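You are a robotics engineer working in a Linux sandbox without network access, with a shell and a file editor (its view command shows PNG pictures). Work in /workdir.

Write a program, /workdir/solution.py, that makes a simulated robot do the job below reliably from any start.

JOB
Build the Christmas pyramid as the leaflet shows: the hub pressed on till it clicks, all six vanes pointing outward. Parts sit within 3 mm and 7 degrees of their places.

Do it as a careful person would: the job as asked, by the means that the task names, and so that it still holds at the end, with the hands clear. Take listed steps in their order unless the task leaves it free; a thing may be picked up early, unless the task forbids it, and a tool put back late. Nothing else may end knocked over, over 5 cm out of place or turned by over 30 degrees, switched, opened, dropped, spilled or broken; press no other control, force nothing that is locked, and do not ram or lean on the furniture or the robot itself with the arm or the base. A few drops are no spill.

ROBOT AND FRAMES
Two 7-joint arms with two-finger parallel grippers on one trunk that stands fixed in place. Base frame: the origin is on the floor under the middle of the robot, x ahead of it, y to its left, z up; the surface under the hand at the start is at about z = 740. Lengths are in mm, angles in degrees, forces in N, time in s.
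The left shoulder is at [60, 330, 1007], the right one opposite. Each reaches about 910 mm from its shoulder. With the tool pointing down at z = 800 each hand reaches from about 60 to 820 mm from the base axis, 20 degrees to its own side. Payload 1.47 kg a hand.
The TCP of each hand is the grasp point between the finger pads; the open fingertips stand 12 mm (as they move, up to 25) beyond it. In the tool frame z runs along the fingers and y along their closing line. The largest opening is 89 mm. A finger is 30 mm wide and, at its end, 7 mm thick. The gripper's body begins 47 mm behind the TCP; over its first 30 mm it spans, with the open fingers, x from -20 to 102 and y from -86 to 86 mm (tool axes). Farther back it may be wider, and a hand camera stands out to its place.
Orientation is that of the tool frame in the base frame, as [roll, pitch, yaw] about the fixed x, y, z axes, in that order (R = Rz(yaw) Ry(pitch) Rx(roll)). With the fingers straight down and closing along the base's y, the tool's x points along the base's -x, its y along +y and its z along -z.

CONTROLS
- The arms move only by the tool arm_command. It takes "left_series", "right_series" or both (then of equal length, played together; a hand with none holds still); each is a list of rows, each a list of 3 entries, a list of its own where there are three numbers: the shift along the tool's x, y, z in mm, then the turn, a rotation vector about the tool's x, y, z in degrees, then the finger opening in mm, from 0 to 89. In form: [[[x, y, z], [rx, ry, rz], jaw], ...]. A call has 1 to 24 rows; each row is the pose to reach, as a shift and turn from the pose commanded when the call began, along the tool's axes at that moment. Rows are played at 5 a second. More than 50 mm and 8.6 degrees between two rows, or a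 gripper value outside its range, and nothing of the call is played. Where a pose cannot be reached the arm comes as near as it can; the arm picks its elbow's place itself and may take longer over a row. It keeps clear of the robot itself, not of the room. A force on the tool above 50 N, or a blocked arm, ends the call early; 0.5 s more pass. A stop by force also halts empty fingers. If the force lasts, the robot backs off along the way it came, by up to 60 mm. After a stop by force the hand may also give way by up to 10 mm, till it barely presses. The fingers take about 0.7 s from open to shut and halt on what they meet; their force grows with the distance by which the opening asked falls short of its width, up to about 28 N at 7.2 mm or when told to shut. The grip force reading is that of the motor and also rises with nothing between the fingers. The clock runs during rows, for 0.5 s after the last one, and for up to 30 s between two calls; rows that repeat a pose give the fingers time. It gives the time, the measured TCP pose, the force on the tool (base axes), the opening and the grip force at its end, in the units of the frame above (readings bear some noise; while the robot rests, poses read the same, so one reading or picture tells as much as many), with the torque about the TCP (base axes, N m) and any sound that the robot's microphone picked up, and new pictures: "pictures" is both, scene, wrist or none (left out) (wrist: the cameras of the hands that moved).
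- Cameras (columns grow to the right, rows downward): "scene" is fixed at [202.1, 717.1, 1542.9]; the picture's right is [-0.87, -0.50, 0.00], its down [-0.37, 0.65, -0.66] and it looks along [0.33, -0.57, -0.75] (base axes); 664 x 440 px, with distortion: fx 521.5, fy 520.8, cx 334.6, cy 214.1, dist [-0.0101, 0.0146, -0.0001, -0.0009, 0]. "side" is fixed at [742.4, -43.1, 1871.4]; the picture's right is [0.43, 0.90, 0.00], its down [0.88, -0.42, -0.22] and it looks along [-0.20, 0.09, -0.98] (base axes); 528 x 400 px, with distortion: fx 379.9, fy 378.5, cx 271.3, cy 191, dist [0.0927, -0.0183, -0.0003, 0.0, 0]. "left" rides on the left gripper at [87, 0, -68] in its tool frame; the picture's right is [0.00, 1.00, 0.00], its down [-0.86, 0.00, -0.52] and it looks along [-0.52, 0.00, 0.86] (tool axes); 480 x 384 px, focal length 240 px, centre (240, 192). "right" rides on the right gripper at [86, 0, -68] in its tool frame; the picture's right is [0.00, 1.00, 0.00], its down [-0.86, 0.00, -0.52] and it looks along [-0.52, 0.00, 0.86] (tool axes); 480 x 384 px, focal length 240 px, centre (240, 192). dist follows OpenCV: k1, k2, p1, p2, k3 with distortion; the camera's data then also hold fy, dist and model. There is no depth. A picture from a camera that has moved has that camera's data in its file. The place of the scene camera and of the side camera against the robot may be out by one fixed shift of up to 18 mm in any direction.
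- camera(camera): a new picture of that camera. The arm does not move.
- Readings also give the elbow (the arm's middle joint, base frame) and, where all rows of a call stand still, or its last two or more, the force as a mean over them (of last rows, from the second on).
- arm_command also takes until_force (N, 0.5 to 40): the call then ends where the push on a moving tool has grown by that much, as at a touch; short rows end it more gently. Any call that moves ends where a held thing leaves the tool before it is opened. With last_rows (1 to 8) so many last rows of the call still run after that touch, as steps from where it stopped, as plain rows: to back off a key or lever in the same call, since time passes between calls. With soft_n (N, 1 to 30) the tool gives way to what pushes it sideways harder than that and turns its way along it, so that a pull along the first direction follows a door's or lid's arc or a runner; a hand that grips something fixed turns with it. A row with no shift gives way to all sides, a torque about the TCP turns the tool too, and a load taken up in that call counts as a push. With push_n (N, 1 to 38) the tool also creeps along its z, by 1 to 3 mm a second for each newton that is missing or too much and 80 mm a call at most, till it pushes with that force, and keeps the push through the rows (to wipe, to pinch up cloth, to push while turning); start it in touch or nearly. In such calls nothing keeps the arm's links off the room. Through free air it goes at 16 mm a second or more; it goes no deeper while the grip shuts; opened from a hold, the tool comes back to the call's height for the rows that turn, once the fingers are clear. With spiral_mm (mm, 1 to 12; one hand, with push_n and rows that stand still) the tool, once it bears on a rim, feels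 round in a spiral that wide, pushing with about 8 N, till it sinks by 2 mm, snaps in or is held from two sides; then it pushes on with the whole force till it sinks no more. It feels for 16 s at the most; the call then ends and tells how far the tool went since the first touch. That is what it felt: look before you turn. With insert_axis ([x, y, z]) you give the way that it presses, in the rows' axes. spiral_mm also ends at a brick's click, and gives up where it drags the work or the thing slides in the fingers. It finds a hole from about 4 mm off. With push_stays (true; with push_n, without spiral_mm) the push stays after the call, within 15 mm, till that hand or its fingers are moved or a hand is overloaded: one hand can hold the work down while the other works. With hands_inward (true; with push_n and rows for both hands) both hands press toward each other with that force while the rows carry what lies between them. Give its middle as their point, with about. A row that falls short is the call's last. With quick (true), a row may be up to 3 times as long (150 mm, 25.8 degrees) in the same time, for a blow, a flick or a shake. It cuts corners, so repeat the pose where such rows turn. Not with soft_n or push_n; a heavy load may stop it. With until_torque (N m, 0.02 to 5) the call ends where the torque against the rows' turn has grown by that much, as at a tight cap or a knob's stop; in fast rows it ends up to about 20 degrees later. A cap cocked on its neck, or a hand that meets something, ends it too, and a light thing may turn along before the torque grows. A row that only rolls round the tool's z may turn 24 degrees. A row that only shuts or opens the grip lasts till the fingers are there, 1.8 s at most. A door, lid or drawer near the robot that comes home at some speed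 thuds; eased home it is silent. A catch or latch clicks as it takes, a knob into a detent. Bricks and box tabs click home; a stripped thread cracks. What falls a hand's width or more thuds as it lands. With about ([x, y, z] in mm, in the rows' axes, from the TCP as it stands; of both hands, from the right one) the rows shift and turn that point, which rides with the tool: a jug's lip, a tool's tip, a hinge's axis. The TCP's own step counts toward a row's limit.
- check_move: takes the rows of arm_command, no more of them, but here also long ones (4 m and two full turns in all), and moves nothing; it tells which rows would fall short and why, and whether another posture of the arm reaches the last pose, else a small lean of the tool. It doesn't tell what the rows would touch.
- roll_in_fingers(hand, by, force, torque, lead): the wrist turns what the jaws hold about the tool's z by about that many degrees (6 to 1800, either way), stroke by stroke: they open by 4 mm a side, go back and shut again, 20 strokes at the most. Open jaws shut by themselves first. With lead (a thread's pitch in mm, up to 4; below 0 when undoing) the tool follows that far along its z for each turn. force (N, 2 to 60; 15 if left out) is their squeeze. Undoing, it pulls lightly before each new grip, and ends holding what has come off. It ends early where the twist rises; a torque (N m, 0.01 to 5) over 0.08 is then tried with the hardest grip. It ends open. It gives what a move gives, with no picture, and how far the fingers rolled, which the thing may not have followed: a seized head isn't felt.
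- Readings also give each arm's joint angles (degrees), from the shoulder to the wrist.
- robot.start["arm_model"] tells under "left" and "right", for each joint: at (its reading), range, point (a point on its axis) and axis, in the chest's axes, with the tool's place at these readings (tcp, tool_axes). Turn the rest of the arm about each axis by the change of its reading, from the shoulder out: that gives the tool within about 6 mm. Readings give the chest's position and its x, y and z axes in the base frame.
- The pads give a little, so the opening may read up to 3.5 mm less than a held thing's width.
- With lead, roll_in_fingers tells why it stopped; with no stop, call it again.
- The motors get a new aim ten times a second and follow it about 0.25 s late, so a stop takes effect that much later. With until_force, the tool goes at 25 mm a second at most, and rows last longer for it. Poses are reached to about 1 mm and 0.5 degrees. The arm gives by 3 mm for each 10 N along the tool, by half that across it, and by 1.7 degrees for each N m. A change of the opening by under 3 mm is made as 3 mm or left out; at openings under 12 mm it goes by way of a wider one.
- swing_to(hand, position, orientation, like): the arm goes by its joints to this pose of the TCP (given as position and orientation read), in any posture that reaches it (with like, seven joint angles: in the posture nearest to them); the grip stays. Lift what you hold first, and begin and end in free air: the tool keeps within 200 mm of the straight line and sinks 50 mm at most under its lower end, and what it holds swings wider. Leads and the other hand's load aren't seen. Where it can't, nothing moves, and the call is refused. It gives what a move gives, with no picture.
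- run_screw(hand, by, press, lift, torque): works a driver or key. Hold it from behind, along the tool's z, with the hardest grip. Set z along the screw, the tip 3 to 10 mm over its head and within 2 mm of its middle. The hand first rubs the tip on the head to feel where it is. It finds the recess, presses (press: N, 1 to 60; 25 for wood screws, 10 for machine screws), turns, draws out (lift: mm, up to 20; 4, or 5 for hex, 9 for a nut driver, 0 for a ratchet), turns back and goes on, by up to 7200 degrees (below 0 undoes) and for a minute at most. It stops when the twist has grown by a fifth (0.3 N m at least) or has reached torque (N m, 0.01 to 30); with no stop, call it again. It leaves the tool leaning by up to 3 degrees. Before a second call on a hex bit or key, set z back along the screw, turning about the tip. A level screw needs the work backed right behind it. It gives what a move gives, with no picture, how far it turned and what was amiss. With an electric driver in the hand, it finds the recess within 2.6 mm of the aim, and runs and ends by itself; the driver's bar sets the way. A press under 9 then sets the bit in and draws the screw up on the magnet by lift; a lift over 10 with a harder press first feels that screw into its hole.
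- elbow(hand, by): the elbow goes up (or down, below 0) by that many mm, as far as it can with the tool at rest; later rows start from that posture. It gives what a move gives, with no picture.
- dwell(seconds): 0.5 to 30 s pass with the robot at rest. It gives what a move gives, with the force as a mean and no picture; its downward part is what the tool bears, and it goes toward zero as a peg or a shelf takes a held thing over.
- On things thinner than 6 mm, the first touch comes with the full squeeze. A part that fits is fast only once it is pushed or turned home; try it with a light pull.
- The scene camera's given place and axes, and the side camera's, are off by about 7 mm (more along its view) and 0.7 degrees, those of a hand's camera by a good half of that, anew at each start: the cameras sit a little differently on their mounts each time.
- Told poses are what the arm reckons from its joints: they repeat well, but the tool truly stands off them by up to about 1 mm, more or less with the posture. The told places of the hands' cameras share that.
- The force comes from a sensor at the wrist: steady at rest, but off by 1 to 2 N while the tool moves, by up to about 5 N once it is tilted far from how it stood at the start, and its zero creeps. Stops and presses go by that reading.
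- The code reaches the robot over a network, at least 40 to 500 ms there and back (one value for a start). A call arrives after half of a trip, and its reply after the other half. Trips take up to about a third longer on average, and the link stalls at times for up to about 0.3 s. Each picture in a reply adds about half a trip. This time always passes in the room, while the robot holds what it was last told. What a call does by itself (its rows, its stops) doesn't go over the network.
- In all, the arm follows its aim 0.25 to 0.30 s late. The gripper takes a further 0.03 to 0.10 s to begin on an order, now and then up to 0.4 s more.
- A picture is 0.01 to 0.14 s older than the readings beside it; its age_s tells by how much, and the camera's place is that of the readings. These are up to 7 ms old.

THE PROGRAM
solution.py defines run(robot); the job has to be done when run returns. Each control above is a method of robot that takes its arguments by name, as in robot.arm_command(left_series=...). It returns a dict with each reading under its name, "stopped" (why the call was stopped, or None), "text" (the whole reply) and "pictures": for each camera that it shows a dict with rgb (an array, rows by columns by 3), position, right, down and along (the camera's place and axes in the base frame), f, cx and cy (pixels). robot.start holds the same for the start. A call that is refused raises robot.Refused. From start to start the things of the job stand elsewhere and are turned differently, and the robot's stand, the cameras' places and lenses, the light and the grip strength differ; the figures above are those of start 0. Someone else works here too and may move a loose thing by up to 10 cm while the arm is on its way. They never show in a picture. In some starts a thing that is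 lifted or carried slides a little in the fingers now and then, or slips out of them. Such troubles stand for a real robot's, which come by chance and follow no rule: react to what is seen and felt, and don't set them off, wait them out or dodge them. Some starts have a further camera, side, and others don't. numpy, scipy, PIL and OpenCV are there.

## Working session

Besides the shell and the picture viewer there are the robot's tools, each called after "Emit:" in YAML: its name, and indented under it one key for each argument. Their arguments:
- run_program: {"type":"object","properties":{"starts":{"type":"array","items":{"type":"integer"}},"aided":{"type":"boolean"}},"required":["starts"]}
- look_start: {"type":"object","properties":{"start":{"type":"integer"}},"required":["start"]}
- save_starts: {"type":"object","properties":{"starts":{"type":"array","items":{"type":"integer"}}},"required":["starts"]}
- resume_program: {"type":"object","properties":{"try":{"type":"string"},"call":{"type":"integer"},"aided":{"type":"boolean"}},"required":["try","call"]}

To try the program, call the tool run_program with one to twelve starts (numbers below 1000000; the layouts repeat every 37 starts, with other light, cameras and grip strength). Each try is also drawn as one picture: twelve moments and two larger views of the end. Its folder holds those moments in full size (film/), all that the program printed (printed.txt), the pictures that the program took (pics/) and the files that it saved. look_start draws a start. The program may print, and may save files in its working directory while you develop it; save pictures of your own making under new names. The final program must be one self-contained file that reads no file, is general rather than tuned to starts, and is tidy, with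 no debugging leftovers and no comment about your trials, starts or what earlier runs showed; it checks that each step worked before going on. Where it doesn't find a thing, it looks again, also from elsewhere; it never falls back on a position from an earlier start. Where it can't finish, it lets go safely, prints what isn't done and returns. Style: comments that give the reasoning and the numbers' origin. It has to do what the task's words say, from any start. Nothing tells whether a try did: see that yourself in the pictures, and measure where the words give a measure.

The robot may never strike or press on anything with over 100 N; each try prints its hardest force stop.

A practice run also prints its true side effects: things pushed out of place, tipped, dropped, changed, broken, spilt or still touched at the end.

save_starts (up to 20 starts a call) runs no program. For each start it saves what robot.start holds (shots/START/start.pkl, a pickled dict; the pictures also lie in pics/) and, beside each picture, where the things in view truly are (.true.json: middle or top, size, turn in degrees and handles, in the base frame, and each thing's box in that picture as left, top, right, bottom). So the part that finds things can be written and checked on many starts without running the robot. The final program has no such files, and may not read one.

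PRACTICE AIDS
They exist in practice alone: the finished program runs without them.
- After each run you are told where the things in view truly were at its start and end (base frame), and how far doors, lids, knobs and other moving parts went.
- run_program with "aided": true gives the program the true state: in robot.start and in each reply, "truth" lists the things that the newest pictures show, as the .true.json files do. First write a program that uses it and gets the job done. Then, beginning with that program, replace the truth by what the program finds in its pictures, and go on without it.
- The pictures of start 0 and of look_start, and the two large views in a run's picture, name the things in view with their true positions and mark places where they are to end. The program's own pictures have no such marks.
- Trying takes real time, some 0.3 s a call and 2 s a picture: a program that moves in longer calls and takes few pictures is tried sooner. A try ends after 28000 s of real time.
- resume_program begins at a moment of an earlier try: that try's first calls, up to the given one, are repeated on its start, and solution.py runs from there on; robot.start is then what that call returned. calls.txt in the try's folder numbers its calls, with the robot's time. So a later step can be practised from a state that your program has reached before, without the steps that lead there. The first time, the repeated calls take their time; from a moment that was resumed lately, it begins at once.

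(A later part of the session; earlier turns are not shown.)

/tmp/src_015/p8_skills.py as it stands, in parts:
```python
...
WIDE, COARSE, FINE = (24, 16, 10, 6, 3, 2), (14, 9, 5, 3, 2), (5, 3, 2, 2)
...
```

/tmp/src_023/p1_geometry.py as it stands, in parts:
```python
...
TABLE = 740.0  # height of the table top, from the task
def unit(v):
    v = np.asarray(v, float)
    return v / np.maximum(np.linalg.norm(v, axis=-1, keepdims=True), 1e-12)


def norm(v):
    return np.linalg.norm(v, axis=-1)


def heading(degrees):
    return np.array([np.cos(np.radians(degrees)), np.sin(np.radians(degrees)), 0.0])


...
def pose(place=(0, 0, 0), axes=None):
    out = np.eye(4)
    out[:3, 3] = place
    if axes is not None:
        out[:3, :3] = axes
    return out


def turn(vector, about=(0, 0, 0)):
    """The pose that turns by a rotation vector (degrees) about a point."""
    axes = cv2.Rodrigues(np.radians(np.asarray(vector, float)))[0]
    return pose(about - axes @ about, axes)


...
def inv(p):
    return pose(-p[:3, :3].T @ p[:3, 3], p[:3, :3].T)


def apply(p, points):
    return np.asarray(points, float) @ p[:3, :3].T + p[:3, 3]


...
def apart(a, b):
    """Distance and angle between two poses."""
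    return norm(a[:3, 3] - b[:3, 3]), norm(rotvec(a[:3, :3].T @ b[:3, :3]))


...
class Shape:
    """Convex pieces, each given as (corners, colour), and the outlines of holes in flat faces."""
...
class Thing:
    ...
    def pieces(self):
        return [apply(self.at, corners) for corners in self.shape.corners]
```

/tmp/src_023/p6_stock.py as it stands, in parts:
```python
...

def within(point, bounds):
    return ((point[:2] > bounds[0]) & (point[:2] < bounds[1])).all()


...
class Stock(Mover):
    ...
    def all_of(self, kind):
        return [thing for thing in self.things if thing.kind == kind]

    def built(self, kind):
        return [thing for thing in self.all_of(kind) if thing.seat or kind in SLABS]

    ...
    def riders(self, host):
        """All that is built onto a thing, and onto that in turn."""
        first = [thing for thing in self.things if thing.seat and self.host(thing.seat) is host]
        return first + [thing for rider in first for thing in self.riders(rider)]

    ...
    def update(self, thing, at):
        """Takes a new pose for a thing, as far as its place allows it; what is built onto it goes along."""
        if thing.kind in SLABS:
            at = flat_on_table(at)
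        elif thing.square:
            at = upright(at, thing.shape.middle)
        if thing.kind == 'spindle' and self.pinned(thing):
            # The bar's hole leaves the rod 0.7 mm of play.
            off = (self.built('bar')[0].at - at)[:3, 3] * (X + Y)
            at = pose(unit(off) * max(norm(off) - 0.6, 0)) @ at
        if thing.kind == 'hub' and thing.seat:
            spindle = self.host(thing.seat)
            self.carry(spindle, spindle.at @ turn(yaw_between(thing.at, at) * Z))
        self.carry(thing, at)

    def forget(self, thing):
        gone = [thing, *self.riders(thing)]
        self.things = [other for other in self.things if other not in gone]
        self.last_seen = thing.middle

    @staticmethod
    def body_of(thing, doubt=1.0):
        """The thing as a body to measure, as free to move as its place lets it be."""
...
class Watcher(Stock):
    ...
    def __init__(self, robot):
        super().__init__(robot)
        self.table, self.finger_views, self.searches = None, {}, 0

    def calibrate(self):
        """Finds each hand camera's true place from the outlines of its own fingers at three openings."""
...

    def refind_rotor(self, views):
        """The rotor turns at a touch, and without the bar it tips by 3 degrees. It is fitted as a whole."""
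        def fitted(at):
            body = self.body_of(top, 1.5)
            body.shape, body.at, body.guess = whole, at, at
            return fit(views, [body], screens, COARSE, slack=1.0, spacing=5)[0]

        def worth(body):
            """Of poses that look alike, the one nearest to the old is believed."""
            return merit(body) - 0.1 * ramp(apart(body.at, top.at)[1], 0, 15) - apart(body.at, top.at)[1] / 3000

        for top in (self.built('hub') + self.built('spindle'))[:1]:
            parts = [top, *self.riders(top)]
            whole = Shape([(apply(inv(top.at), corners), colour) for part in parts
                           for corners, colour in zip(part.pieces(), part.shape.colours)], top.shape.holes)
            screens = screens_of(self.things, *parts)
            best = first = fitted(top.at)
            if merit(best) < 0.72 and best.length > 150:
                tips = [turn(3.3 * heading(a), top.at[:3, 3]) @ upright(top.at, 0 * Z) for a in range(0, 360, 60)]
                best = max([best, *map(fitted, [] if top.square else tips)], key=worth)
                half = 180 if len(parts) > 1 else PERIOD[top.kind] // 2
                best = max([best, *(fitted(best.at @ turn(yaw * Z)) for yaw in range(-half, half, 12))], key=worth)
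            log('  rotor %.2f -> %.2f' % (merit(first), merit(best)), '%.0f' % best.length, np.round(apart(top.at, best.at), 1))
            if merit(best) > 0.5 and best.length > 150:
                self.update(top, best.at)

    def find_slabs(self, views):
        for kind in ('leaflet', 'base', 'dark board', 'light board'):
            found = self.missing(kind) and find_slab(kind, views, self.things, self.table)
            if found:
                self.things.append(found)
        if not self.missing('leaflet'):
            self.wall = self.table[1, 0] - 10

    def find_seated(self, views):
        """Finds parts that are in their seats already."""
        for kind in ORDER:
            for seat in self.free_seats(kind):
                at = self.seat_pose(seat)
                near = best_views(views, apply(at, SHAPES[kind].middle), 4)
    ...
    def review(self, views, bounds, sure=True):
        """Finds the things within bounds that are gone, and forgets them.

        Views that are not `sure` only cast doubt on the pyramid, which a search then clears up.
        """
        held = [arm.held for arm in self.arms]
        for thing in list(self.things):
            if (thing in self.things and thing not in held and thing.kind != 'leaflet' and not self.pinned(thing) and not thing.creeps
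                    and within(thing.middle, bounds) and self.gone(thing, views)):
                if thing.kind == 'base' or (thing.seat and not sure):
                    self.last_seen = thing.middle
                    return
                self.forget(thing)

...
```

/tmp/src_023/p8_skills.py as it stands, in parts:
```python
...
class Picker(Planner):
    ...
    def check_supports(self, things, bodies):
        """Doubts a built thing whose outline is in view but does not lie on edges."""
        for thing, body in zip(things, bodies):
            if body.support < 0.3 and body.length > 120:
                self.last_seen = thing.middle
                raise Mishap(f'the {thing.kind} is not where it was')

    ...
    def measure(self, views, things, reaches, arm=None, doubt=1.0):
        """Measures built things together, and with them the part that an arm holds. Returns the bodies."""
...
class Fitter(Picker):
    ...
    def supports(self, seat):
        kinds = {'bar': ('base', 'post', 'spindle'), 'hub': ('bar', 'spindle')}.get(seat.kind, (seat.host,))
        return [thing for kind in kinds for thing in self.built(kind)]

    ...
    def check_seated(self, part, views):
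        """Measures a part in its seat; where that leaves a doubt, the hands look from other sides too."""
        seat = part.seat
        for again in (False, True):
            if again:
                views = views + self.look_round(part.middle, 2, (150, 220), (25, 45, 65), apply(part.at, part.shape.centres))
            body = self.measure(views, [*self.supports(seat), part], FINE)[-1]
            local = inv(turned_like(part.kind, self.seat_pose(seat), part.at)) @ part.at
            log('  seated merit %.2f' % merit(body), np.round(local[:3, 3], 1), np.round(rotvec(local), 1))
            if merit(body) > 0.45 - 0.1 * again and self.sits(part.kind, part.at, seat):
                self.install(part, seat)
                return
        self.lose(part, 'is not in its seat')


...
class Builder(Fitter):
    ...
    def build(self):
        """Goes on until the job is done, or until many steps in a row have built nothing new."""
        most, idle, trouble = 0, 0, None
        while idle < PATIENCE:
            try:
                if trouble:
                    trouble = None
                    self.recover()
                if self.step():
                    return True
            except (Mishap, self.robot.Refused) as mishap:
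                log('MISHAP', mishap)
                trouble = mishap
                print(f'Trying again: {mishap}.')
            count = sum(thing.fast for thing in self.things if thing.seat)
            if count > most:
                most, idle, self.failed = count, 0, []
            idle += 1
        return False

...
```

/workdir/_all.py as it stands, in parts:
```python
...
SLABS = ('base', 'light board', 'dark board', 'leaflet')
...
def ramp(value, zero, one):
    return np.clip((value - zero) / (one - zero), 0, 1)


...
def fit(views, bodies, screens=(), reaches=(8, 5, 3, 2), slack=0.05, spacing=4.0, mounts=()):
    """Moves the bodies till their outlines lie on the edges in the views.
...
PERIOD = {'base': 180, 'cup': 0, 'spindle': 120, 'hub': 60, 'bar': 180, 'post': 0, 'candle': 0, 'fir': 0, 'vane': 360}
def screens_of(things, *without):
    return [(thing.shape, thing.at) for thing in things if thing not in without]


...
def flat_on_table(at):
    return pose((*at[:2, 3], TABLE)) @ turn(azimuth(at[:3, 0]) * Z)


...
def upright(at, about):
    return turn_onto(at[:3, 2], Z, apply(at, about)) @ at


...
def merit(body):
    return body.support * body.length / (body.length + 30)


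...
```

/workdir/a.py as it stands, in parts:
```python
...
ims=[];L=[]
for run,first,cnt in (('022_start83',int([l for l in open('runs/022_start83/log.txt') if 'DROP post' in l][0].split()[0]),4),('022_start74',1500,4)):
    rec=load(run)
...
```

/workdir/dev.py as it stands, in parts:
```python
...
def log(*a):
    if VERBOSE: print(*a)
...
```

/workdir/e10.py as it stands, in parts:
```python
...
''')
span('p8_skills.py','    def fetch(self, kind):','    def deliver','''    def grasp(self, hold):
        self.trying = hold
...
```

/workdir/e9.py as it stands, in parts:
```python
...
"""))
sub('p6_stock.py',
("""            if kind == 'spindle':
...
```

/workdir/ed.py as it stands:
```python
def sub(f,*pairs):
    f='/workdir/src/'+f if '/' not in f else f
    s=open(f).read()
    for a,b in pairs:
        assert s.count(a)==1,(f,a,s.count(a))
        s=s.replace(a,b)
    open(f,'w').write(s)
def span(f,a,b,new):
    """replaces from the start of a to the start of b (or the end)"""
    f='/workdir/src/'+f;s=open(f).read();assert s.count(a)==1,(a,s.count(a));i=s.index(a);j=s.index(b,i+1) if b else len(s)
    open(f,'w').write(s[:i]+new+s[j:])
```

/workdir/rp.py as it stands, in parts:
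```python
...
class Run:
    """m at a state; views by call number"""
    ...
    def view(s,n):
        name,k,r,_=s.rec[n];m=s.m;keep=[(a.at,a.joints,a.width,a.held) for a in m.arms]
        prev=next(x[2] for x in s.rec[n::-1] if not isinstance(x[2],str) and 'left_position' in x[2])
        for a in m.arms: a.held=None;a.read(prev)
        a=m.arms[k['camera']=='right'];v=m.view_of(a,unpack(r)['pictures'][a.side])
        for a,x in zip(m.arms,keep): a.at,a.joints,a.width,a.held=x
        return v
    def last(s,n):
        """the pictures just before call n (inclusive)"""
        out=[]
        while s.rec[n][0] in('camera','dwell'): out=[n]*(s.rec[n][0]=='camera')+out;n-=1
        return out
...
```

View /workdir/v/a.png

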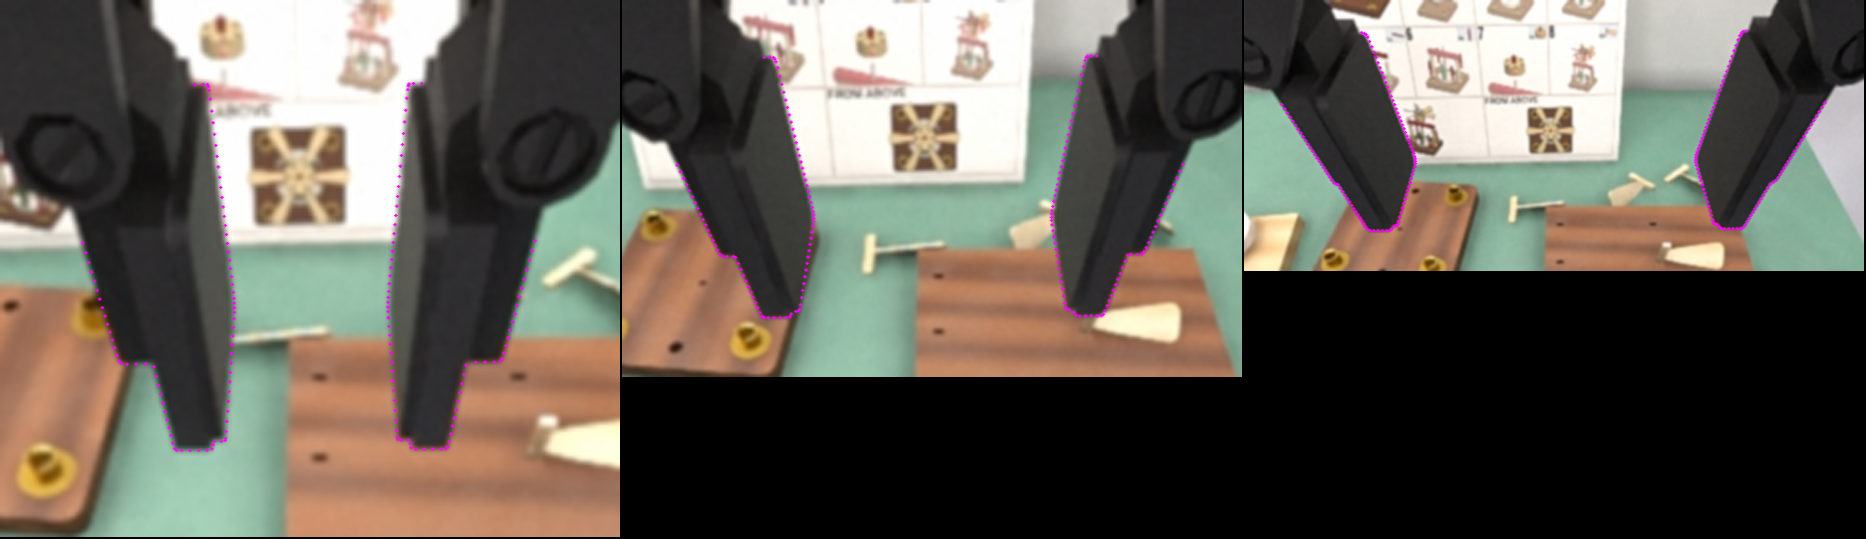

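```bash
cd /workdir; cat > e11.py <<'E'
from ed import *
sub('p6_stock.py',
("""        if thing.kind in SLABS:
            at = flat_on_table(at)
        elif thing.square:""","""        if thing.kind in SLABS:
            # A height that is off by more than noise is the arm's own error, which its next moves will share.
            at = pose(np.clip(beyond((at[2, 3] - TABLE) * Z, 1.0), -5, 5)) @ flat_on_table(at)
        elif thing.square:"""),
("""            # The bar's hole leaves the rod 0.7 mm of play.
            off = (self.built('bar')[0].at - at)[:3, 3] * (X + Y)
            at = pose(unit(off) * max(norm(off) - 0.6, 0)) @ at
""","""            # The bar's hole leaves the rod 0.7 mm of play, and both stand on the base.
            bar = self.built('bar')[0]
            off = (bar.at - at - bar.seat.on_host + thing.seat.on_host)[:3, 3]
            at = pose(beyond(off * (X + Y), 0.6) + beyond(off * Z, 1.0)) @ at
"""),
("""def within(point, bounds):""","""def beyond(shift, play):
    return unit(shift) * max(norm(shift) - play, 0)


def within(point, bounds):"""),
("""        self.table, self.finger_views, self.searches = None, {}, 0
""","""        self.table, self.finger_views, self.searches = None, {}, 0
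        self.doubted = []  # built things that a search has been made for since the last part went in
"""),
("""        for thing in list(self.things):
            if (thing in self.things and""","""        for thing in [thing for thing in self.things if sure or thing not in self.doubted]:
            if (thing in self.things and"""),
("""                    self.last_seen = thing.middle
                    return
""","""                    self.last_seen = thing.middle
                    self.doubted.append(thing)
                    return
"""))
span('p6_stock.py','    def refind_rotor(self, views):','    def find_slabs','''    def refind_rotor(self, views):
        """The rotor turns at a touch, and without the bar it tips by 3 degrees.

        How the hub is turned against the platter is not known for sure, so each is fitted with its own riders.
        """
        crown = [part for hub in self.built('hub') for part in (hub, *self.riders(hub))]
        if crown:
            self.refit(crown, views)
        poses = [part.at for part in crown]
        for spindle in self.built('spindle'):
            self.refit([spindle, *self.built('fir')], views)
        for part, at in zip(crown, poses):
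            part.at = at

    def refit(self, parts, views):
        """Fits a part that can turn and its riders as a whole."""
        def fitted(at):
            body = self.body_of(top, 1.5)
            body.shape, body.at, body.guess = whole, at, at
            return fit(views, [body], screens, COARSE, slack=1.0, spacing=5)[0]

        def worth(body):
            """Of poses that look alike, the one nearest to the old is believed."""
            return merit(body) - 0.1 * ramp(apart(body.at, top.at)[1], 0, 15) - apart(body.at, top.at)[1] / 3000

        top, screens = parts[0], screens_of(self.things, *parts)
        whole = Shape([(apply(inv(top.at), corners), colour) for part in parts
                       for corners, colour in zip(part.pieces(), part.shape.colours)], top.shape.holes)
        best = first = fitted(top.at)
        if merit(best) < 0.72 and best.length > 150:
            tips = [turn(3.3 * heading(a), top.at[:3, 3]) @ upright(top.at, 0 * Z) for a in range(0, 360, 60)]
            best = max([best, *map(fitted, [] if top.square else tips)], key=worth)
            half = 180 if len(parts) > 1 else PERIOD[top.kind] // 2
            best = max([best, *(fitted(best.at @ turn(yaw * Z)) for yaw in range(-half, half, 12))], key=worth)
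        log('  rotor %s %.2f -> %.2f' % (top.kind, merit(first), merit(best)), '%.0f' % best.length, np.round(apart(top.at, best.at), 1))
        if merit(best) > 0.5 and best.length > 150:
            self.update(top, best.at)

''')
sub('p8_skills.py',
("""apply(part.at, part.shape.centres))
            body = self.measure(views, [*self.supports(seat), part], FINE)[-1]
""","""apply(part.at, part.shape.centres))
                if seat.host != 'base':
                    # The rotor may have turned as the fingers let go, and the part with it.
                    part.seat = None
                    self.refind_rotor(views)
                    part.seat = seat
            body = self.measure(views, [*self.supports(seat), part], FINE)[-1]
"""),
("most, idle, self.failed = count, 0, []","most, idle, self.failed, self.doubted = count, 0, [], []"))
E
python e11.py; ./mk.sh; grep -n "^def unit" -A4 src/p1_geometry.py; cat > q16.py <<'E'
from rp import *
import dev
dev.log=print
for run,n,ns in (('023_start109',892,None),('023_start109',909,(896,900,904,908)),('023_start109',777,None),('023_start100',1183,None)):
    R=Run(run);m=R.at(n)
    cams=[k for k in range(n-20,n+1) if R.rec[k][0]=='camera']
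    vs=[R.view(k) for k in (cams[-4:] if ns else R.last(n) or cams[-1:])];t=time.time();m.refind_rotor(vs);print(time.time()-t,[np.round(t.middle) for t in m.all_of('fir')])
E
OMP_NUM_THREADS=1 python q16.py
```

```text
10:def unit(v):
11-    v = np.asarray(v, float)
12-    return v / np.maximum(np.linalg.norm(v, axis=-1, keepdims=True), 1e-12)
13-
14-
  rotor hub 0.82 -> 0.82 508 [1.4 0.6]
  rotor spindle 0.81 -> 0.81 432 [ 0.8 26. ]
0.24039053916931152 [array([609.,  61., 801.]), array([660.,  37., 801.]), array([613.,   5., 800.])]
  rotor hub 0.88 -> 0.88 3109 [0.1 0.2]
  rotor spindle 0.93 -> 0.93 1102 [ 0.4 25.4]
0.7892286777496338 [array([609.,  61., 801.]), array([660.,  37., 801.]), array([613.,   5., 800.])]
  rotor hub 0.79 -> 0.79 433 [0.2 1.2]
  rotor spindle 0.52 -> 0.71 336 [ 1.1 22.9]
3.9871459007263184 [array([610.,  62., 802.]), array([660.,  36., 802.]), array([613.,   6., 801.])]
  rotor hub 0.85 -> 0.85 2575 [0.1 0.3]
  rotor spindle 0.88 -> 0.88 804 [7.8 0.9]
0.4536123275756836 [array([676.,  32., 802.]), array([643., -13., 802.]), array([700., -20., 801.])]
```

```bash
cd /workdir; grep -H "dragged" runs/*/log.txt | sed 's/runs\///; s/\/log.txt//' | cut -c1-80; cat > e12.py <<'E'
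from ed import *
sub('p8_skills.py',
("""            if body.support < 0.3 and body.length > 120:
                self.last_seen = thing.middle
""","""            if body.support < 0.3 and body.length > 120 and self.doubted.count(thing) < 2:
                self.last_seen = thing.middle
                self.doubted.append(thing)
"""))
E
python e12.py; ./mk.sh; export OMP_NUM_THREADS=1 OPENBLAS_NUM_THREADS=1; (python smoke.py 4 2>&1 | tail -3 &  python smoke.py 10t 2>&1 | tail -3; wait)
```

```text
017_start1:501 dragged [-90. -2. 0.] [ 4.3 -0.2 0.1]
017_start18:435 dragged [-42. 0. 0.] [3.9 0. 0.3]
017_start3:662 dragged [-25. -0. 0.] [ 0.5 -0.5 -1.9]
017_start31:460 dragged [-65. -0. 0.] [ 3.5 -1.7 -0.8]
017_start34:450 dragged [-43. -2. -0.] [ 3.7 -0.7 -0.9]
017_start34:478 dragged [-32. -2. 0.] [ 3.2 -0.6 -1. ]
022_start97:506 dragged [-23. 0. 1.] [ 3.8 0.5 -1.3]
023_start105:426 dragged [-33. 0. 0.] [ 4.4 -0.2 -0.2]
023_start105:453 dragged [-23. 0. -0.] [3.9 0.3 0.8]
023_start108:441 dragged [-43. 1. -0.] [ 3.2 -1.3 -0.6]
4 True [] t 1628 cpu 132 
10t True [] t 1593 cpu 234 tamp lw15l0t0(0.7,0.0)
```

```bash
cd /workdir; rm -rf /tmp/src_024; cp -r src /tmp/src_024
```

```text
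(no output)
```

Emit:
run_program:
  starts: [112,113,114,115,116,117,118,119,120,121,122,123]

```text
start 112: the program ran to its end; ended at 3266 s after 2346 calls; force stops 0; side effects: pyramid candle on the floor; picture: runs/024_start112/film.png
truly, at the start (base frame, mm): pyramid base middle [716.0, -42.0, 760.0], turned -102.0 degrees; platter spindle middle [882.0, 252.0, 833.0], turned 71.0 degrees; little fir middle [606.0, 352.0, 770.0], turned 153.0 degrees; little fir middle [522.0, 164.0, 770.0], turned -160.0 degrees; little fir middle [746.0, 352.0, 770.0], turned -63.0 degrees; turned post middle [723.0, 210.0, 822.0], turned -90.0 degrees; turned post middle [723.0, 150.0, 822.0], turned -90.0 degrees; red bridge bar middle [562.0, -3.0, 748.0], turned -93.0 degrees; red candle middle [613.0, 270.0, 781.0], turned -90.0 degrees; red candle middle [613.0, 210.0, 781.0], turned -90.0 degrees; red candle middle [613.0, 150.0, 781.0], turned -90.0 degrees; red candle middle [668.0, 270.0, 781.0], turned -90.0 degrees; wooden vane middle [872.0, -44.0, 749.0], turned 83.0 degrees; wooden vane middle [758.0, -205.0, 759.0], turned -166.0 degrees; wooden vane middle [914.0, -381.0, 749.0], turned -91.0 degrees; wooden vane middle [703.0, -387.0, 768.0], turned -90.0 degrees
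truly, at the end (base frame, mm): pyramid base middle [696.0, -35.0, 760.0], turned -94.0 degrees; platter spindle middle [696.0, -35.0, 839.0], turned 83.0 degrees; little fir middle [683.0, -5.0, 801.0], turned 119.0 degrees; little fir middle [728.0, -39.0, 801.0], turned -48.0 degrees; little fir middle [676.0, -61.0, 801.0], turned -70.0 degrees; turned post middle [701.0, 39.0, 824.0], turned -50.0 degrees; turned post middle [691.0, -109.0, 824.0], turned -61.0 degrees; red bridge bar middle [696.0, -35.0, 892.0], turned -94.0 degrees; red candle middle [621.0, 517.0, 7.0], turned -41.0 degrees; red candle middle [627.0, -95.0, 802.0], turned -38.0 degrees; red candle middle [755.0, -103.0, 802.0], turned -48.0 degrees; red candle middle [636.0, 33.0, 802.0], turned 6.0 degrees; wooden vane middle [574.0, -260.0, 750.0], turned 149.0 degrees; wooden vane middle [758.0, -205.0, 759.0], turned -166.0 degrees; wooden vane middle [914.0, -381.0, 749.0], turned -91.0 degrees; wooden vane middle [703.0, -387.0, 768.0], turned -90.0 degrees
Trying again: the bar has slipped out of the fingers.
Trying again: the candle could not be brought to a seat as it was held.
Trying again: the candle is not where it was.
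Trying again: the candle is not to be found.
Trying again: the candle is not to be found.
Trying again: the candle is not to be found.
Trying again: the candle is not to be found.
Trying again: the candle is not to be found.
Trying again: the candle is not to be found.
Trying again: the candle is not to be found.
Trying again: the candle is not to be found.
Trying again: the candle is not to be found.
Trying again: the candle is not to be found.
Trying again: the candle is not to be found.
Trying again: the candle is not to be found.
Trying again: the candle is not to be found.
Trying again: the candle is not to be found.
Trying again: the candle is not to be found.
Trying again: the candle is not to be found.
Trying again: the candle is not to be found.
Trying again: the candle is not to be found.
Trying again: the candle is not to be found.
Trying again: the candle is not to be found.
Trying again: the candle is not to be found.
Trying again: the candle is not to be found.
Trying again: the candle is not to be found.
Trying again: the candle is not to be found.
Trying again: the candle is not to be found.
Trying again: the candle is not to be found.
Trying again: the candle is not to be found.
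Trying again: the candle is not to be found.
Trying again: the candle is not to be found.
Trying again: the candle is not to be found.
Trying again: the candle is not to be found.
Trying again: the candle is not to be found.
Trying again: the candle is not to be found.
Trying again: the candle is not to be found.
Trying again: the candle is not to be found.
Trying again: the candle is not to be found.
Trying again: the candle is not to be found.
Trying again: the candle is not to be found.
Trying again: the candle is not to be found.
Trying again: the candle is not to be found.
Trying again: the candle is not to be found.
Not done: candle, hub, vane

start 113: the program ran to its end; ended at 1699 s after 1025 calls; force stops 0; side effects: none; picture: runs/024_start113/film.png
truly, at the start (base frame, mm): pyramid base middle [538.0, -6.0, 760.0], turned 158.0 degrees; platter spindle middle [644.0, 280.0, 833.0], turned 78.0 degrees; little fir middle [357.0, -134.0, 770.0], turned -145.0 degrees; little fir middle [347.0, 374.0, 770.0], turned -14.0 degrees; little fir middle [710.0, 190.0, 770.0], turned -10.0 degrees; turned post middle [483.0, 236.0, 822.0], turned -95.0 degrees; turned post middle [478.0, 176.0, 822.0], turned -95.0 degrees; red bridge bar middle [328.0, 32.0, 748.0], turned -64.0 degrees; red candle middle [379.0, 305.0, 781.0], turned -95.0 degrees; red candle middle [374.0, 245.0, 781.0], turned -95.0 degrees; red candle middle [368.0, 185.0, 781.0], turned -95.0 degrees; red candle middle [434.0, 300.0, 781.0], turned -95.0 degrees; wooden vane middle [453.0, -257.0, 768.0], turned -90.0 degrees; wooden vane middle [676.0, -417.0, 749.0], turned -171.0 degrees; wooden vane middle [583.0, -257.0, 768.0], turned -90.0 degrees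; wooden vane middle [347.0, -404.0, 749.0], turned -136.0 degrees
truly, at the end (base frame, mm): pyramid base middle [538.0, -6.0, 760.0], turned 158.0 degrees; platter spindle middle [538.0, -6.0, 839.0], turned 37.0 degrees; little fir middle [558.0, -32.0, 801.0], turned 137.0 degrees; little fir middle [551.0, 24.0, 801.0], turned 36.0 degrees; little fir middle [506.0, -11.0, 801.0], turned 87.0 degrees; turned post middle [469.0, 21.0, 824.0], turned -113.0 degrees; turned post middle [607.0, -34.0, 824.0], turned -106.0 degrees; red bridge bar middle [539.0, -7.0, 892.0], turned -22.0 degrees; red candle middle [455.0, -42.0, 802.0], turned -126.0 degrees; red candle middle [502.0, 77.0, 802.0], turned -15.0 degrees; red candle middle [574.0, -89.0, 802.0], turned -144.0 degrees; red candle middle [621.0, 30.0, 802.0], turned -46.0 degrees; wooden vane middle [595.0, -30.0, 956.0], turned -22.0 degrees; wooden vane middle [531.0, 54.0, 956.0], turned 98.0 degrees; wooden vane middle [587.0, 31.0, 956.0], turned 38.0 degrees; wooden vane middle [490.0, -44.0, 956.0], turned -142.0 degrees
The pyramid is built.

start 114: the program ran to its end; ended at 1584 s after 1124 calls; force stops 0; side effects: none; picture: runs/024_start114/film.png
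truly, at the start (base frame, mm): pyramid base middle [645.0, 13.0, 760.0], turned -111.0 degrees; platter spindle middle [787.0, 311.0, 833.0], turned 58.0 degrees; little fir middle [448.0, 414.0, 770.0], turned 149.0 degrees; little fir middle [422.0, 215.0, 751.0], turned -108.0 degrees; little fir middle [671.0, 387.0, 770.0], turned 0.0 degrees; turned post middle [623.0, 260.0, 822.0], turned -90.0 degrees; turned post middle [623.0, 200.0, 822.0], turned -90.0 degrees; red bridge bar middle [469.0, 50.0, 748.0], turned -79.0 degrees; red candle middle [513.0, 320.0, 781.0], turned -90.0 degrees; red candle middle [513.0, 260.0, 781.0], turned -90.0 degrees; red candle middle [513.0, 200.0, 781.0], turned -90.0 degrees; red candle middle [568.0, 320.0, 781.0], turned -90.0 degrees; wooden vane middle [737.0, -143.0, 756.0], turned 173.0 degrees; wooden vane middle [460.0, -331.0, 749.0], turned 124.0 degrees; wooden vane middle [549.0, -233.0, 750.0], turned -102.0 degrees; wooden vane middle [478.0, -236.0, 749.0], turned -20.0 degrees
truly, at the end (base frame, mm): pyramid base middle [629.0, 17.0, 760.0], turned -107.0 degrees; platter spindle middle [629.0, 17.0, 839.0], turned 75.0 degrees; little fir middle [661.0, 9.0, 801.0], turned -164.0 degrees; little fir middle [606.0, -6.0, 801.0], turned 137.0 degrees; little fir middle [620.0, 49.0, 801.0], turned 17.0 degrees; turned post middle [608.0, -54.0, 824.0], turned -159.0 degrees; turned post middle [650.0, 88.0, 824.0], turned -110.0 degrees; red bridge bar middle [629.0, 17.0, 892.0], turned -107.0 degrees; red candle middle [586.0, 97.0, 802.0], turned 116.0 degrees; red candle middle [549.0, -26.0, 802.0], turned -133.0 degrees; red candle middle [672.0, -63.0, 802.0], turned -83.0 degrees;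 red candle middle [708.0, 60.0, 802.0], turned -46.0 degrees; wooden vane middle [650.0, 75.0, 956.0], turned 70.0 degrees; wooden vane middle [609.0, -40.0, 956.0], turned -110.0 degrees; wooden vane middle [669.0, -29.0, 956.0], turned -50.0 degrees; wooden vane middle [590.0, 64.0, 956.0], turned 130.0 degrees
The pyramid is built.

start 115: the program ran to its end; ended at 1735 s after 1130 calls; force stops 0; side effects: none; picture: runs/024_start115/film.png
truly, at the start (base frame, mm): pyramid base middle [660.0, -16.0, 760.0], turned -13.0 degrees; platter spindle middle [707.0, 204.0, 838.0], turned -89.0 degrees; little fir middle [546.0, 376.0, 770.0], turned -33.0 degrees; little fir middle [471.0, 325.0, 770.0], turned -147.0 degrees; little fir middle [811.0, 241.0, 770.0], turned -77.0 degrees; turned post middle [620.0, 202.0, 822.0], turned -89.0 degrees; turned post middle [621.0, 142.0, 822.0], turned -89.0 degrees; red bridge bar middle [471.0, -29.0, 748.0], turned 87.0 degrees; red candle middle [508.0, 260.0, 781.0], turned -89.0 degrees; red candle middle [510.0, 200.0, 781.0], turned -89.0 degrees; red candle middle [511.0, 140.0, 781.0], turned -89.0 degrees; red candle middle [563.0, 261.0, 781.0], turned -89.0 degrees; wooden vane middle [439.0, -313.0, 749.0], turned 96.0 degrees; wooden vane middle [744.0, -302.0, 760.0], turned -170.0 degrees; wooden vane middle [918.0, -332.0, 749.0], turned -45.0 degrees; wooden vane middle [541.0, -264.0, 749.0], turned 75.0 degrees
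truly, at the end (base frame, mm): pyramid base middle [660.0, -16.0, 760.0], turned -13.0 degrees; platter spindle middle [660.0, -17.0, 839.0], turned -74.0 degrees; little fir middle [668.0, 15.0, 801.0], turned -66.0 degrees; little fir middle [684.0, -40.0, 801.0], turned -76.0 degrees; little fir middle [628.0, -26.0, 801.0], turned -92.0 degrees; turned post middle [588.0, 0.0, 824.0], turned -120.0 degrees; turned post middle [732.0, -33.0, 824.0], turned -144.0 degrees; red bridge bar middle [660.0, -16.0, 892.0], turned -13.0 degrees; red candle middle [737.0, 31.0, 802.0], turned -9.0 degrees; red candle middle [583.0, -64.0, 802.0], turned 117.0 degrees; red candle middle [708.0, -93.0, 802.0], turned -102.0 degrees; red candle middle [612.0, 60.0, 802.0], turned -67.0 degrees; wooden vane middle [619.0, -62.0, 956.0], turned -133.0 degrees; wooden vane middle [678.0, -75.0, 956.0], turned -73.0 degrees; wooden vane middle [600.0, -4.0, 956.0], turned 167.0 degrees; wooden vane middle [642.0, 42.0, 956.0], turned 107.0 degrees
The pyramid is built.

start 116: the program ran to its end; ended at 1459 s after 1055 calls; force stops 0; side effects: none; picture: runs/024_start116/film.png
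truly, at the start (base frame, mm): pyramid base middle [627.0, -30.0, 760.0], turned -21.0 degrees; platter spindle middle [582.0, 393.0, 833.0], turned 81.0 degrees; little fir middle [477.0, 379.0, 770.0], turned 152.0 degrees; little fir middle [816.0, 230.0, 770.0], turned -2.0 degrees; little fir middle [623.0, 270.0, 780.0], turned -90.0 degrees; turned post middle [623.0, 210.0, 822.0], turned -90.0 degrees; turned post middle [623.0, 150.0, 822.0], turned -90.0 degrees; red bridge bar middle [438.0, 13.0, 748.0], turned -95.0 degrees; red candle middle [513.0, 270.0, 781.0], turned -90.0 degrees; red candle middle [513.0, 210.0, 781.0], turned -90.0 degrees; red candle middle [513.0, 150.0, 781.0], turned -90.0 degrees; red candle middle [568.0, 270.0, 781.0], turned -90.0 degrees; wooden vane middle [579.0, -192.0, 749.0], turned -10.0 degrees; wooden vane middle [753.0, -262.0, 760.0], turned -175.0 degrees; wooden vane middle [479.0, -345.0, 749.0], turned -132.0 degrees; wooden vane middle [577.0, -321.0, 760.0], turned 29.0 degrees
truly, at the end (base frame, mm): pyramid base middle [627.0, -30.0, 760.0], turned -21.0 degrees; platter spindle middle [627.0, -30.0, 839.0], turned -80.0 degrees; little fir middle [648.0, -55.0, 801.0], turned -164.0 degrees; little fir middle [594.0, -35.0, 801.0], turned -6.0 degrees; little fir middle [638.0, 1.0, 801.0], turned -132.0 degrees; turned post middle [558.0, -4.0, 824.0], turned -114.0 degrees; turned post middle [696.0, -56.0, 824.0], turned -94.0 degrees; red bridge bar middle [627.0, -30.0, 892.0], turned -21.0 degrees; red candle middle [544.0, -67.0, 802.0], turned 147.0 degrees; red candle middle [590.0, 53.0, 802.0], turned 123.0 degrees; red candle middle [664.0, -112.0, 802.0], turned -112.0 degrees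; red candle middle [710.0, 8.0, 802.0], turned 28.0 degrees; wooden vane middle [616.0, 31.0, 956.0], turned 101.0 degrees; wooden vane middle [638.0, -90.0, 956.0], turned -79.0 degrees; wooden vane middle [581.0, -70.0, 956.0], turned -139.0 degrees; wooden vane middle [673.0, 11.0, 956.0], turned 41.0 degrees
The pyramid is built.

start 117: the program ran to its end; ended at 1420 s after 1044 calls; force stops 0; side effects: none; picture: runs/024_start117/film.png
truly, at the start (base frame, mm): pyramid base middle [654.0, -28.0, 760.0], turned -86.0 degrees; platter spindle middle [586.0, 436.0, 833.0], turned 56.0 degrees; little fir middle [458.0, 54.0, 770.0], turned 22.0 degrees; little fir middle [383.0, 260.0, 751.0], turned -85.0 degrees; little fir middle [385.0, 154.0, 770.0], turned 178.0 degrees; turned post middle [573.0, 260.0, 822.0], turned -90.0 degrees; turned post middle [573.0, 200.0, 822.0], turned -90.0 degrees; red bridge bar middle [413.0, -97.0, 748.0], turned -69.0 degrees; red candle middle [463.0, 320.0, 781.0], turned -90.0 degrees; red candle middle [463.0, 260.0, 781.0], turned -90.0 degrees; red candle middle [463.0, 200.0, 781.0], turned -90.0 degrees; red candle middle [518.0, 320.0, 781.0], turned -90.0 degrees; wooden vane middle [553.0, -207.0, 768.0], turned -90.0 degrees; wooden vane middle [618.0, -207.0, 768.0], turned -90.0 degrees; wooden vane middle [683.0, -207.0, 768.0], turned -90.0 degrees; wooden vane middle [484.0, -308.0, 749.0], turned -97.0 degrees
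truly, at the end (base frame, mm): pyramid base middle [654.0, -28.0, 760.0], turned -86.0 degrees; platter spindle middle [654.0, -28.0, 839.0], turned -27.0 degrees; little fir middle [687.0, -27.0, 801.0], turned -57.0 degrees; little fir middle [636.0, 0.0, 801.0], turned 24.0 degrees; little fir middle [639.0, -57.0, 801.0], turned -98.0 degrees; turned post middle [659.0, -102.0, 824.0], turned 129.0 degrees; turned post middle [649.0, 46.0, 824.0], turned -120.0 degrees; red bridge bar middle [654.0, -28.0, 892.0], turned -86.0 degrees; red candle middle [586.0, 32.0, 802.0], turned 179.0 degrees; red candle middle [714.0, 40.0, 802.0], turned 34.0 degrees; red candle middle [722.0, -87.0, 802.0], turned 11.0 degrees; red candle middle [595.0, -96.0, 802.0], turned 77.0 degrees; wooden vane middle [711.0, -5.0, 956.0], turned 22.0 degrees; wooden vane middle [702.0, -66.0, 956.0], turned -38.0 degrees; wooden vane middle [663.0, 32.0, 956.0], turned 82.0 degrees; wooden vane middle [606.0, 10.0, 956.0], turned 142.0 degrees
The pyramid is built.

start 118: the program ran to its end; ended at 1471 s after 1027 calls; force stops 0; side effects: none; picture: runs/024_start118/film.png
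truly, at the start (base frame, mm): pyramid base middle [602.0, 112.0, 760.0], turned -86.0 degrees; platter spindle middle [687.0, 509.0, 833.0], turned -122.0 degrees; little fir middle [422.0, 470.0, 770.0], turned 168.0 degrees; little fir middle [605.0, 261.0, 770.0], turned -75.0 degrees; little fir middle [755.0, 202.0, 770.0], turned -31.0 degrees; turned post middle [637.0, 394.0, 822.0], turned -91.0 degrees; turned post middle [636.0, 334.0, 822.0], turned -91.0 degrees; red bridge bar middle [396.0, 333.0, 748.0], turned 102.0 degrees; red candle middle [527.0, 455.0, 781.0], turned -91.0 degrees; red candle middle [527.0, 395.0, 781.0], turned -91.0 degrees; red candle middle [526.0, 335.0, 781.0], turned -91.0 degrees; red candle middle [582.0, 454.0, 781.0], turned -91.0 degrees; wooden vane middle [840.0, -202.0, 749.0], turned 112.0 degrees; wooden vane middle [461.0, 184.0, 749.0], turned -63.0 degrees; wooden vane middle [527.0, -59.0, 759.0], turned -157.0 degrees; wooden vane middle [421.0, -152.0, 749.0], turned 148.0 degrees
truly, at the end (base frame, mm): pyramid base middle [602.0, 112.0, 760.0], turned -86.0 degrees; platter spindle middle [602.0, 112.0, 839.0], turned -146.0 degrees; little fir middle [584.0, 139.0, 801.0], turned 20.0 degrees; little fir middle [635.0, 115.0, 801.0], turned 39.0 degrees; little fir middle [588.0, 83.0, 801.0], turned -57.0 degrees; turned post middle [598.0, 186.0, 824.0], turned -119.0 degrees; turned post middle [607.0, 38.0, 824.0], turned -69.0 degrees; red bridge bar middle [603.0, 111.0, 892.0], turned 94.0 degrees; red candle middle [663.0, 180.0, 802.0], turned -98.0 degrees; red candle middle [543.0, 44.0, 802.0], turned 116.0 degrees; red candle middle [535.0, 172.0, 802.0], turned -150.0 degrees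; red candle middle [671.0, 53.0, 802.0], turned -35.0 degrees; wooden vane middle [549.0, 141.0, 956.0], turned 152.0 degrees; wooden vane middle [550.0, 79.0, 956.0], turned -149.0 degrees; wooden vane middle [655.0, 143.0, 956.0], turned 31.0 degrees; wooden vane middle [604.0, 50.0, 956.0], turned -88.0 degrees
The pyramid is built.

start 119: the program ran to its end; ended at 1756 s after 1199 calls; force stops 0; side effects: none; picture: runs/024_start119/film.png
truly, at the start (base frame, mm): pyramid base middle [622.0, 41.0, 760.0], turned -79.0 degrees; platter spindle middle [794.0, 314.0, 833.0], turned -156.0 degrees; little fir middle [619.0, 420.0, 770.0], turned 90.0 degrees; little fir middle [809.0, 191.0, 770.0], turned -124.0 degrees; little fir middle [623.0, 378.0, 770.0], turned 121.0 degrees; turned post middle [623.0, 260.0, 822.0], turned -90.0 degrees; turned post middle [623.0, 200.0, 822.0], turned -90.0 degrees; red bridge bar middle [440.0, 166.0, 748.0], turned -91.0 degrees; red candle middle [513.0, 320.0, 781.0], turned -90.0 degrees; red candle middle [513.0, 260.0, 781.0], turned -90.0 degrees; red candle middle [513.0, 200.0, 781.0], turned -90.0 degrees; red candle middle [568.0, 320.0, 781.0], turned -90.0 degrees; wooden vane middle [467.0, -273.0, 749.0], turned 13.0 degrees; wooden vane middle [799.0, 72.0, 749.0], turned -67.0 degrees; wooden vane middle [799.0, -103.0, 749.0], turned -60.0 degrees; wooden vane middle [492.0, -393.0, 749.0], turned 149.0 degrees
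truly, at the end (base frame, mm): pyramid base middle [622.0, 41.0, 760.0], turned -79.0 degrees; platter spindle middle [622.0, 41.0, 839.0], turned -138.0 degrees; little fir middle [654.0, 48.0, 801.0], turned -128.0 degrees; little fir middle [600.0, 65.0, 801.0], turned -139.0 degrees; little fir middle [612.0, 10.0, 801.0], turned 71.0 degrees; turned post middle [607.0, 113.0, 824.0], turned -102.0 degrees; turned post middle [637.0, -32.0, 824.0], turned -112.0 degrees; red bridge bar middle [622.0, 40.0, 892.0], turned -79.0 degrees; red candle middle [547.0, 91.0, 802.0], turned 174.0 degrees; red candle middle [572.0, -35.0, 802.0], turned 119.0 degrees; red candle middle [697.0, -9.0, 802.0], turned 35.0 degrees; red candle middle [672.0, 116.0, 802.0], turned 102.0 degrees; wooden vane middle [564.0, 60.0, 956.0], turned 162.0 degrees; wooden vane middle [609.0, 101.0, 956.0], turned 102.0 degrees; wooden vane middle [680.0, 22.0, 956.0], turned -18.0 degrees; wooden vane middle [577.0, 0.0, 956.0], turned -138.0 degrees
Trying again: the left arm finds no clear way.
Trying again: the vane has slid in the fingers.
The pyramid is built.

start 120: the program ran to its end; ended at 1560 s after 1083 calls; force stops 1, the hardest at 50 N; side effects: none; picture: runs/024_start120/film.png
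truly, at the start (base frame, mm): pyramid base middle [485.0, 157.0, 760.0], turned -7.0 degrees; platter spindle middle [583.0, 531.0, 833.0], turned -68.0 degrees; little fir middle [352.0, 454.0, 770.0], turned -156.0 degrees; little fir middle [352.0, 346.0, 770.0], turned -116.0 degrees; little fir middle [654.0, 212.0, 770.0], turned -59.0 degrees; turned post middle [546.0, 410.0, 822.0], turned -81.0 degrees; turned post middle [556.0, 351.0, 822.0], turned -81.0 degrees; red bridge bar middle [330.0, 128.0, 748.0], turned 79.0 degrees; red candle middle [428.0, 452.0, 781.0], turned -81.0 degrees; red candle middle [438.0, 392.0, 781.0], turned -81.0 degrees; red candle middle [447.0, 333.0, 781.0], turned -81.0 degrees; red candle middle [482.0, 460.0, 781.0], turned -81.0 degrees; wooden vane middle [690.0, 100.0, 749.0], turned 85.0 degrees; wooden vane middle [379.0, -215.0, 749.0], turned 149.0 degrees; wooden vane middle [479.0, -97.0, 760.0], turned -33.0 degrees; wooden vane middle [434.0, -298.0, 749.0], turned 76.0 degrees
truly, at the end (base frame, mm): pyramid base middle [485.0, 157.0, 760.0], turned -7.0 degrees; platter spindle middle [485.0, 157.0, 839.0], turned -68.0 degrees; little fir middle [490.0, 189.0, 801.0], turned -98.0 degrees; little fir middle [454.0, 145.0, 801.0], turned -139.0 degrees; little fir middle [511.0, 136.0, 801.0], turned -25.0 degrees; turned post middle [559.0, 148.0, 824.0], turned -124.0 degrees; turned post middle [411.0, 165.0, 824.0], turned -119.0 degrees; red bridge bar middle [486.0, 156.0, 892.0], turned -7.0 degrees; red candle middle [414.0, 100.0, 802.0], turned 151.0 degrees; red candle middle [428.0, 227.0, 802.0], turned -9.0 degrees; red candle middle [541.0, 86.0, 802.0], turned -169.0 degrees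; red candle middle [556.0, 213.0, 802.0], turned -100.0 degrees; wooden vane middle [514.0, 103.0, 956.0], turned -62.0 degrees; wooden vane middle [517.0, 209.0, 956.0], turned 58.0 degrees; wooden vane middle [546.0, 155.0, 956.0], turned -2.0 degrees; wooden vane middle [424.0, 159.0, 956.0], turned 178.0 degrees
Trying again: the vane could not be brought to a seat as it was held.
The pyramid is built.

start 121: the program ran to its end; ended at 2518 s after 1412 calls; force stops 0; side effects: none; picture: runs/024_start121/film.png
truly, at the start (base frame, mm): pyramid base middle [560.0, 43.0, 760.0], turned 89.0 degrees; platter spindle middle [595.0, 427.0, 833.0], turned 113.0 degrees; little fir middle [408.0, 417.0, 770.0], turned 95.0 degrees; little fir middle [357.0, 142.0, 770.0], turned -138.0 degrees; little fir middle [719.0, 164.0, 770.0], turned -123.0 degrees; turned post middle [527.0, 284.0, 822.0], turned -88.0 degrees; turned post middle [529.0, 224.0, 822.0], turned -88.0 degrees; red bridge bar middle [409.0, -4.0, 748.0], turned -107.0 degrees; red candle middle [415.0, 340.0, 781.0], turned -88.0 degrees; red candle middle [417.0, 280.0, 781.0], turned -88.0 degrees; red candle middle [419.0, 220.0, 781.0], turned -88.0 degrees; red candle middle [470.0, 342.0, 781.0], turned -88.0 degrees; wooden vane middle [477.0, -229.0, 760.0], turned -37.0 degrees; wooden vane middle [814.0, -355.0, 749.0], turned -23.0 degrees; wooden vane middle [697.0, 33.0, 749.0], turned 104.0 degrees; wooden vane middle [362.0, -281.0, 749.0], turned -58.0 degrees
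truly, at the end (base frame, mm): pyramid base middle [561.0, 43.0, 760.0], turned 89.0 degrees; platter spindle middle [561.0, 43.0, 839.0], turned 90.0 degrees; little fir middle [544.0, 15.0, 801.0], turned -57.0 degrees; little fir middle [544.0, 72.0, 801.0], turned 127.0 degrees; little fir middle [593.0, 43.0, 801.0], turned -74.0 degrees; turned post middle [560.0, -31.0, 824.0], turned -132.0 degrees; turned post middle [562.0, 117.0, 824.0], turned -97.0 degrees; red bridge bar middle [561.0, 43.0, 892.0], turned -91.0 degrees; red candle middle [496.0, -20.0, 802.0], turned 142.0 degrees; red candle middle [497.0, 108.0, 802.0], turned 118.0 degrees; red candle middle [624.0, -21.0, 802.0], turned -86.0 degrees; red candle middle [625.0, 107.0, 802.0], turned -35.0 degrees; wooden vane middle [611.0, 9.0, 956.0], turned -34.0 degrees; wooden vane middle [505.0, 17.0, 956.0], turned -154.0 degrees; wooden vane middle [510.0, 78.0, 956.0], turned 146.0 degrees; wooden vane middle [565.0, 105.0, 956.0], turned 86.0 degrees
Trying again: the vane does not find its hole.
Trying again: the vane does not find its hole.
Trying again: the vane does not find its hole.
Trying again: the vane has slid in the fingers.
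The pyramid is built.

start 122: the program ran to its end; ended at 1678 s after 1105 calls; force stops 0; side effects: none; picture: runs/024_start122/film.png
truly, at the start (base frame, mm): pyramid base middle [530.0, 46.0, 760.0], turned -90.0 degrees; platter spindle middle [579.0, 449.0, 833.0], turned -36.0 degrees; little fir middle [396.0, 185.0, 770.0], turned 3.0 degrees; little fir middle [307.0, 379.0, 770.0], turned -14.0 degrees; little fir middle [279.0, 299.0, 751.0], turned -95.0 degrees; turned post middle [485.0, 335.0, 822.0], turned -98.0 degrees; turned post middle [477.0, 276.0, 822.0], turned -98.0 degrees; red bridge bar middle [329.0, 10.0, 748.0], turned 80.0 degrees; red candle middle [384.0, 409.0, 781.0], turned -98.0 degrees; red candle middle [376.0, 350.0, 781.0], turned -98.0 degrees; red candle middle [368.0, 290.0, 781.0], turned -98.0 degrees; red candle middle [439.0, 402.0, 781.0], turned -98.0 degrees; wooden vane middle [428.0, -109.0, 759.0], turned 36.0 degrees; wooden vane middle [605.0, 192.0, 749.0], turned 4.0 degrees; wooden vane middle [618.0, -95.0, 749.0], turned -30.0 degrees; wooden vane middle [353.0, -340.0, 749.0], turned -54.0 degrees
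truly, at the end (base frame, mm): pyramid base middle [530.0, 46.0, 760.0], turned -90.0 degrees; platter spindle middle [530.0, 46.0, 839.0], turned 92.0 degrees; little fir middle [563.0, 47.0, 801.0], turned 26.0 degrees; little fir middle [515.0, 17.0, 801.0], turned -5.0 degrees; little fir middle [513.0, 74.0, 801.0], turned 44.0 degrees; turned post middle [530.0, -28.0, 824.0], turned -132.0 degrees; turned post middle [530.0, 120.0, 824.0], turned -97.0 degrees; red bridge bar middle [530.0, 45.0, 892.0], turned 90.0 degrees; red candle middle [466.0, -19.0, 802.0], turned 126.0 degrees; red candle middle [466.0, 109.0, 802.0], turned 145.0 degrees; red candle middle [595.0, -18.0, 802.0], turned 74.0 degrees; red candle middle [593.0, 110.0, 802.0], turned -95.0 degrees; wooden vane middle [582.0, 78.0, 956.0], turned 32.0 degrees; wooden vane middle [476.0, 75.0, 956.0], turned 152.0 degrees; wooden vane middle [478.0, 14.0, 956.0], turned -148.0 degrees; wooden vane middle [532.0, -15.0, 956.0], turned -88.0 degrees
Trying again: the left arm was stopped on its way: stopped (left hand): the held thing left the tool; the commanded pose is now the measured one.
The pyramid is built.

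start 123: the program ran to its end; ended at 1472 s after 1053 calls; force stops 0; side effects: none; picture: runs/024_start123/film.png
truly, at the start (base frame, mm): pyramid base middle [552.0, 125.0, 760.0], turned 3.0 degrees; platter spindle middle [660.0, 360.0, 838.0], turned -90.0 degrees; little fir middle [610.0, 502.0, 770.0], turned 36.0 degrees; little fir middle [705.0, 68.0, 770.0], turned -91.0 degrees; little fir middle [589.0, 247.0, 770.0], turned 91.0 degrees; turned post middle [573.0, 360.0, 822.0], turned -90.0 degrees; turned post middle [573.0, 300.0, 822.0], turned -90.0 degrees; red bridge bar middle [418.0, 157.0, 748.0], turned -93.0 degrees; red candle middle [463.0, 420.0, 781.0], turned -90.0 degrees; red candle middle [463.0, 360.0, 781.0], turned -90.0 degrees; red candle middle [463.0, 300.0, 781.0], turned -90.0 degrees; red candle middle [518.0, 420.0, 781.0], turned -90.0 degrees; wooden vane middle [847.0, -178.0, 749.0], turned -103.0 degrees; wooden vane middle [595.0, -19.0, 749.0], turned -46.0 degrees; wooden vane middle [711.0, -53.0, 760.0], turned -166.0 degrees; wooden vane middle [553.0, -237.0, 768.0], turned -90.0 degrees
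truly, at the end (base frame, mm): pyramid base middle [552.0, 125.0, 760.0], turned 3.0 degrees; platter spindle middle [552.0, 125.0, 839.0], turned -116.0 degrees; little fir middle [522.0, 140.0, 801.0], turned -40.0 degrees; little fir middle [554.0, 93.0, 801.0], turned -48.0 degrees; little fir middle [579.0, 144.0, 801.0], turned 176.0 degrees; turned post middle [478.0, 122.0, 824.0], turned -120.0 degrees; turned post middle [626.0, 129.0, 824.0], turned -114.0 degrees; red bridge bar middle [553.0, 125.0, 892.0], turned 3.0 degrees; red candle middle [491.0, 59.0, 802.0], turned 177.0 degrees; red candle middle [485.0, 186.0, 802.0], turned -5.0 degrees; red candle middle [613.0, 192.0, 802.0], turned -30.0 degrees; red candle middle [619.0, 65.0, 802.0], turned 159.0 degrees; wooden vane middle [517.0, 175.0, 956.0], turned 126.0 degrees; wooden vane middle [491.0, 119.0, 956.0], turned -174.0 degrees; wooden vane middle [527.0, 70.0, 956.0], turned -114.0 degrees; wooden vane middle [613.0, 132.0, 956.0], turned 6.0 degrees
The pyramid is built.
```

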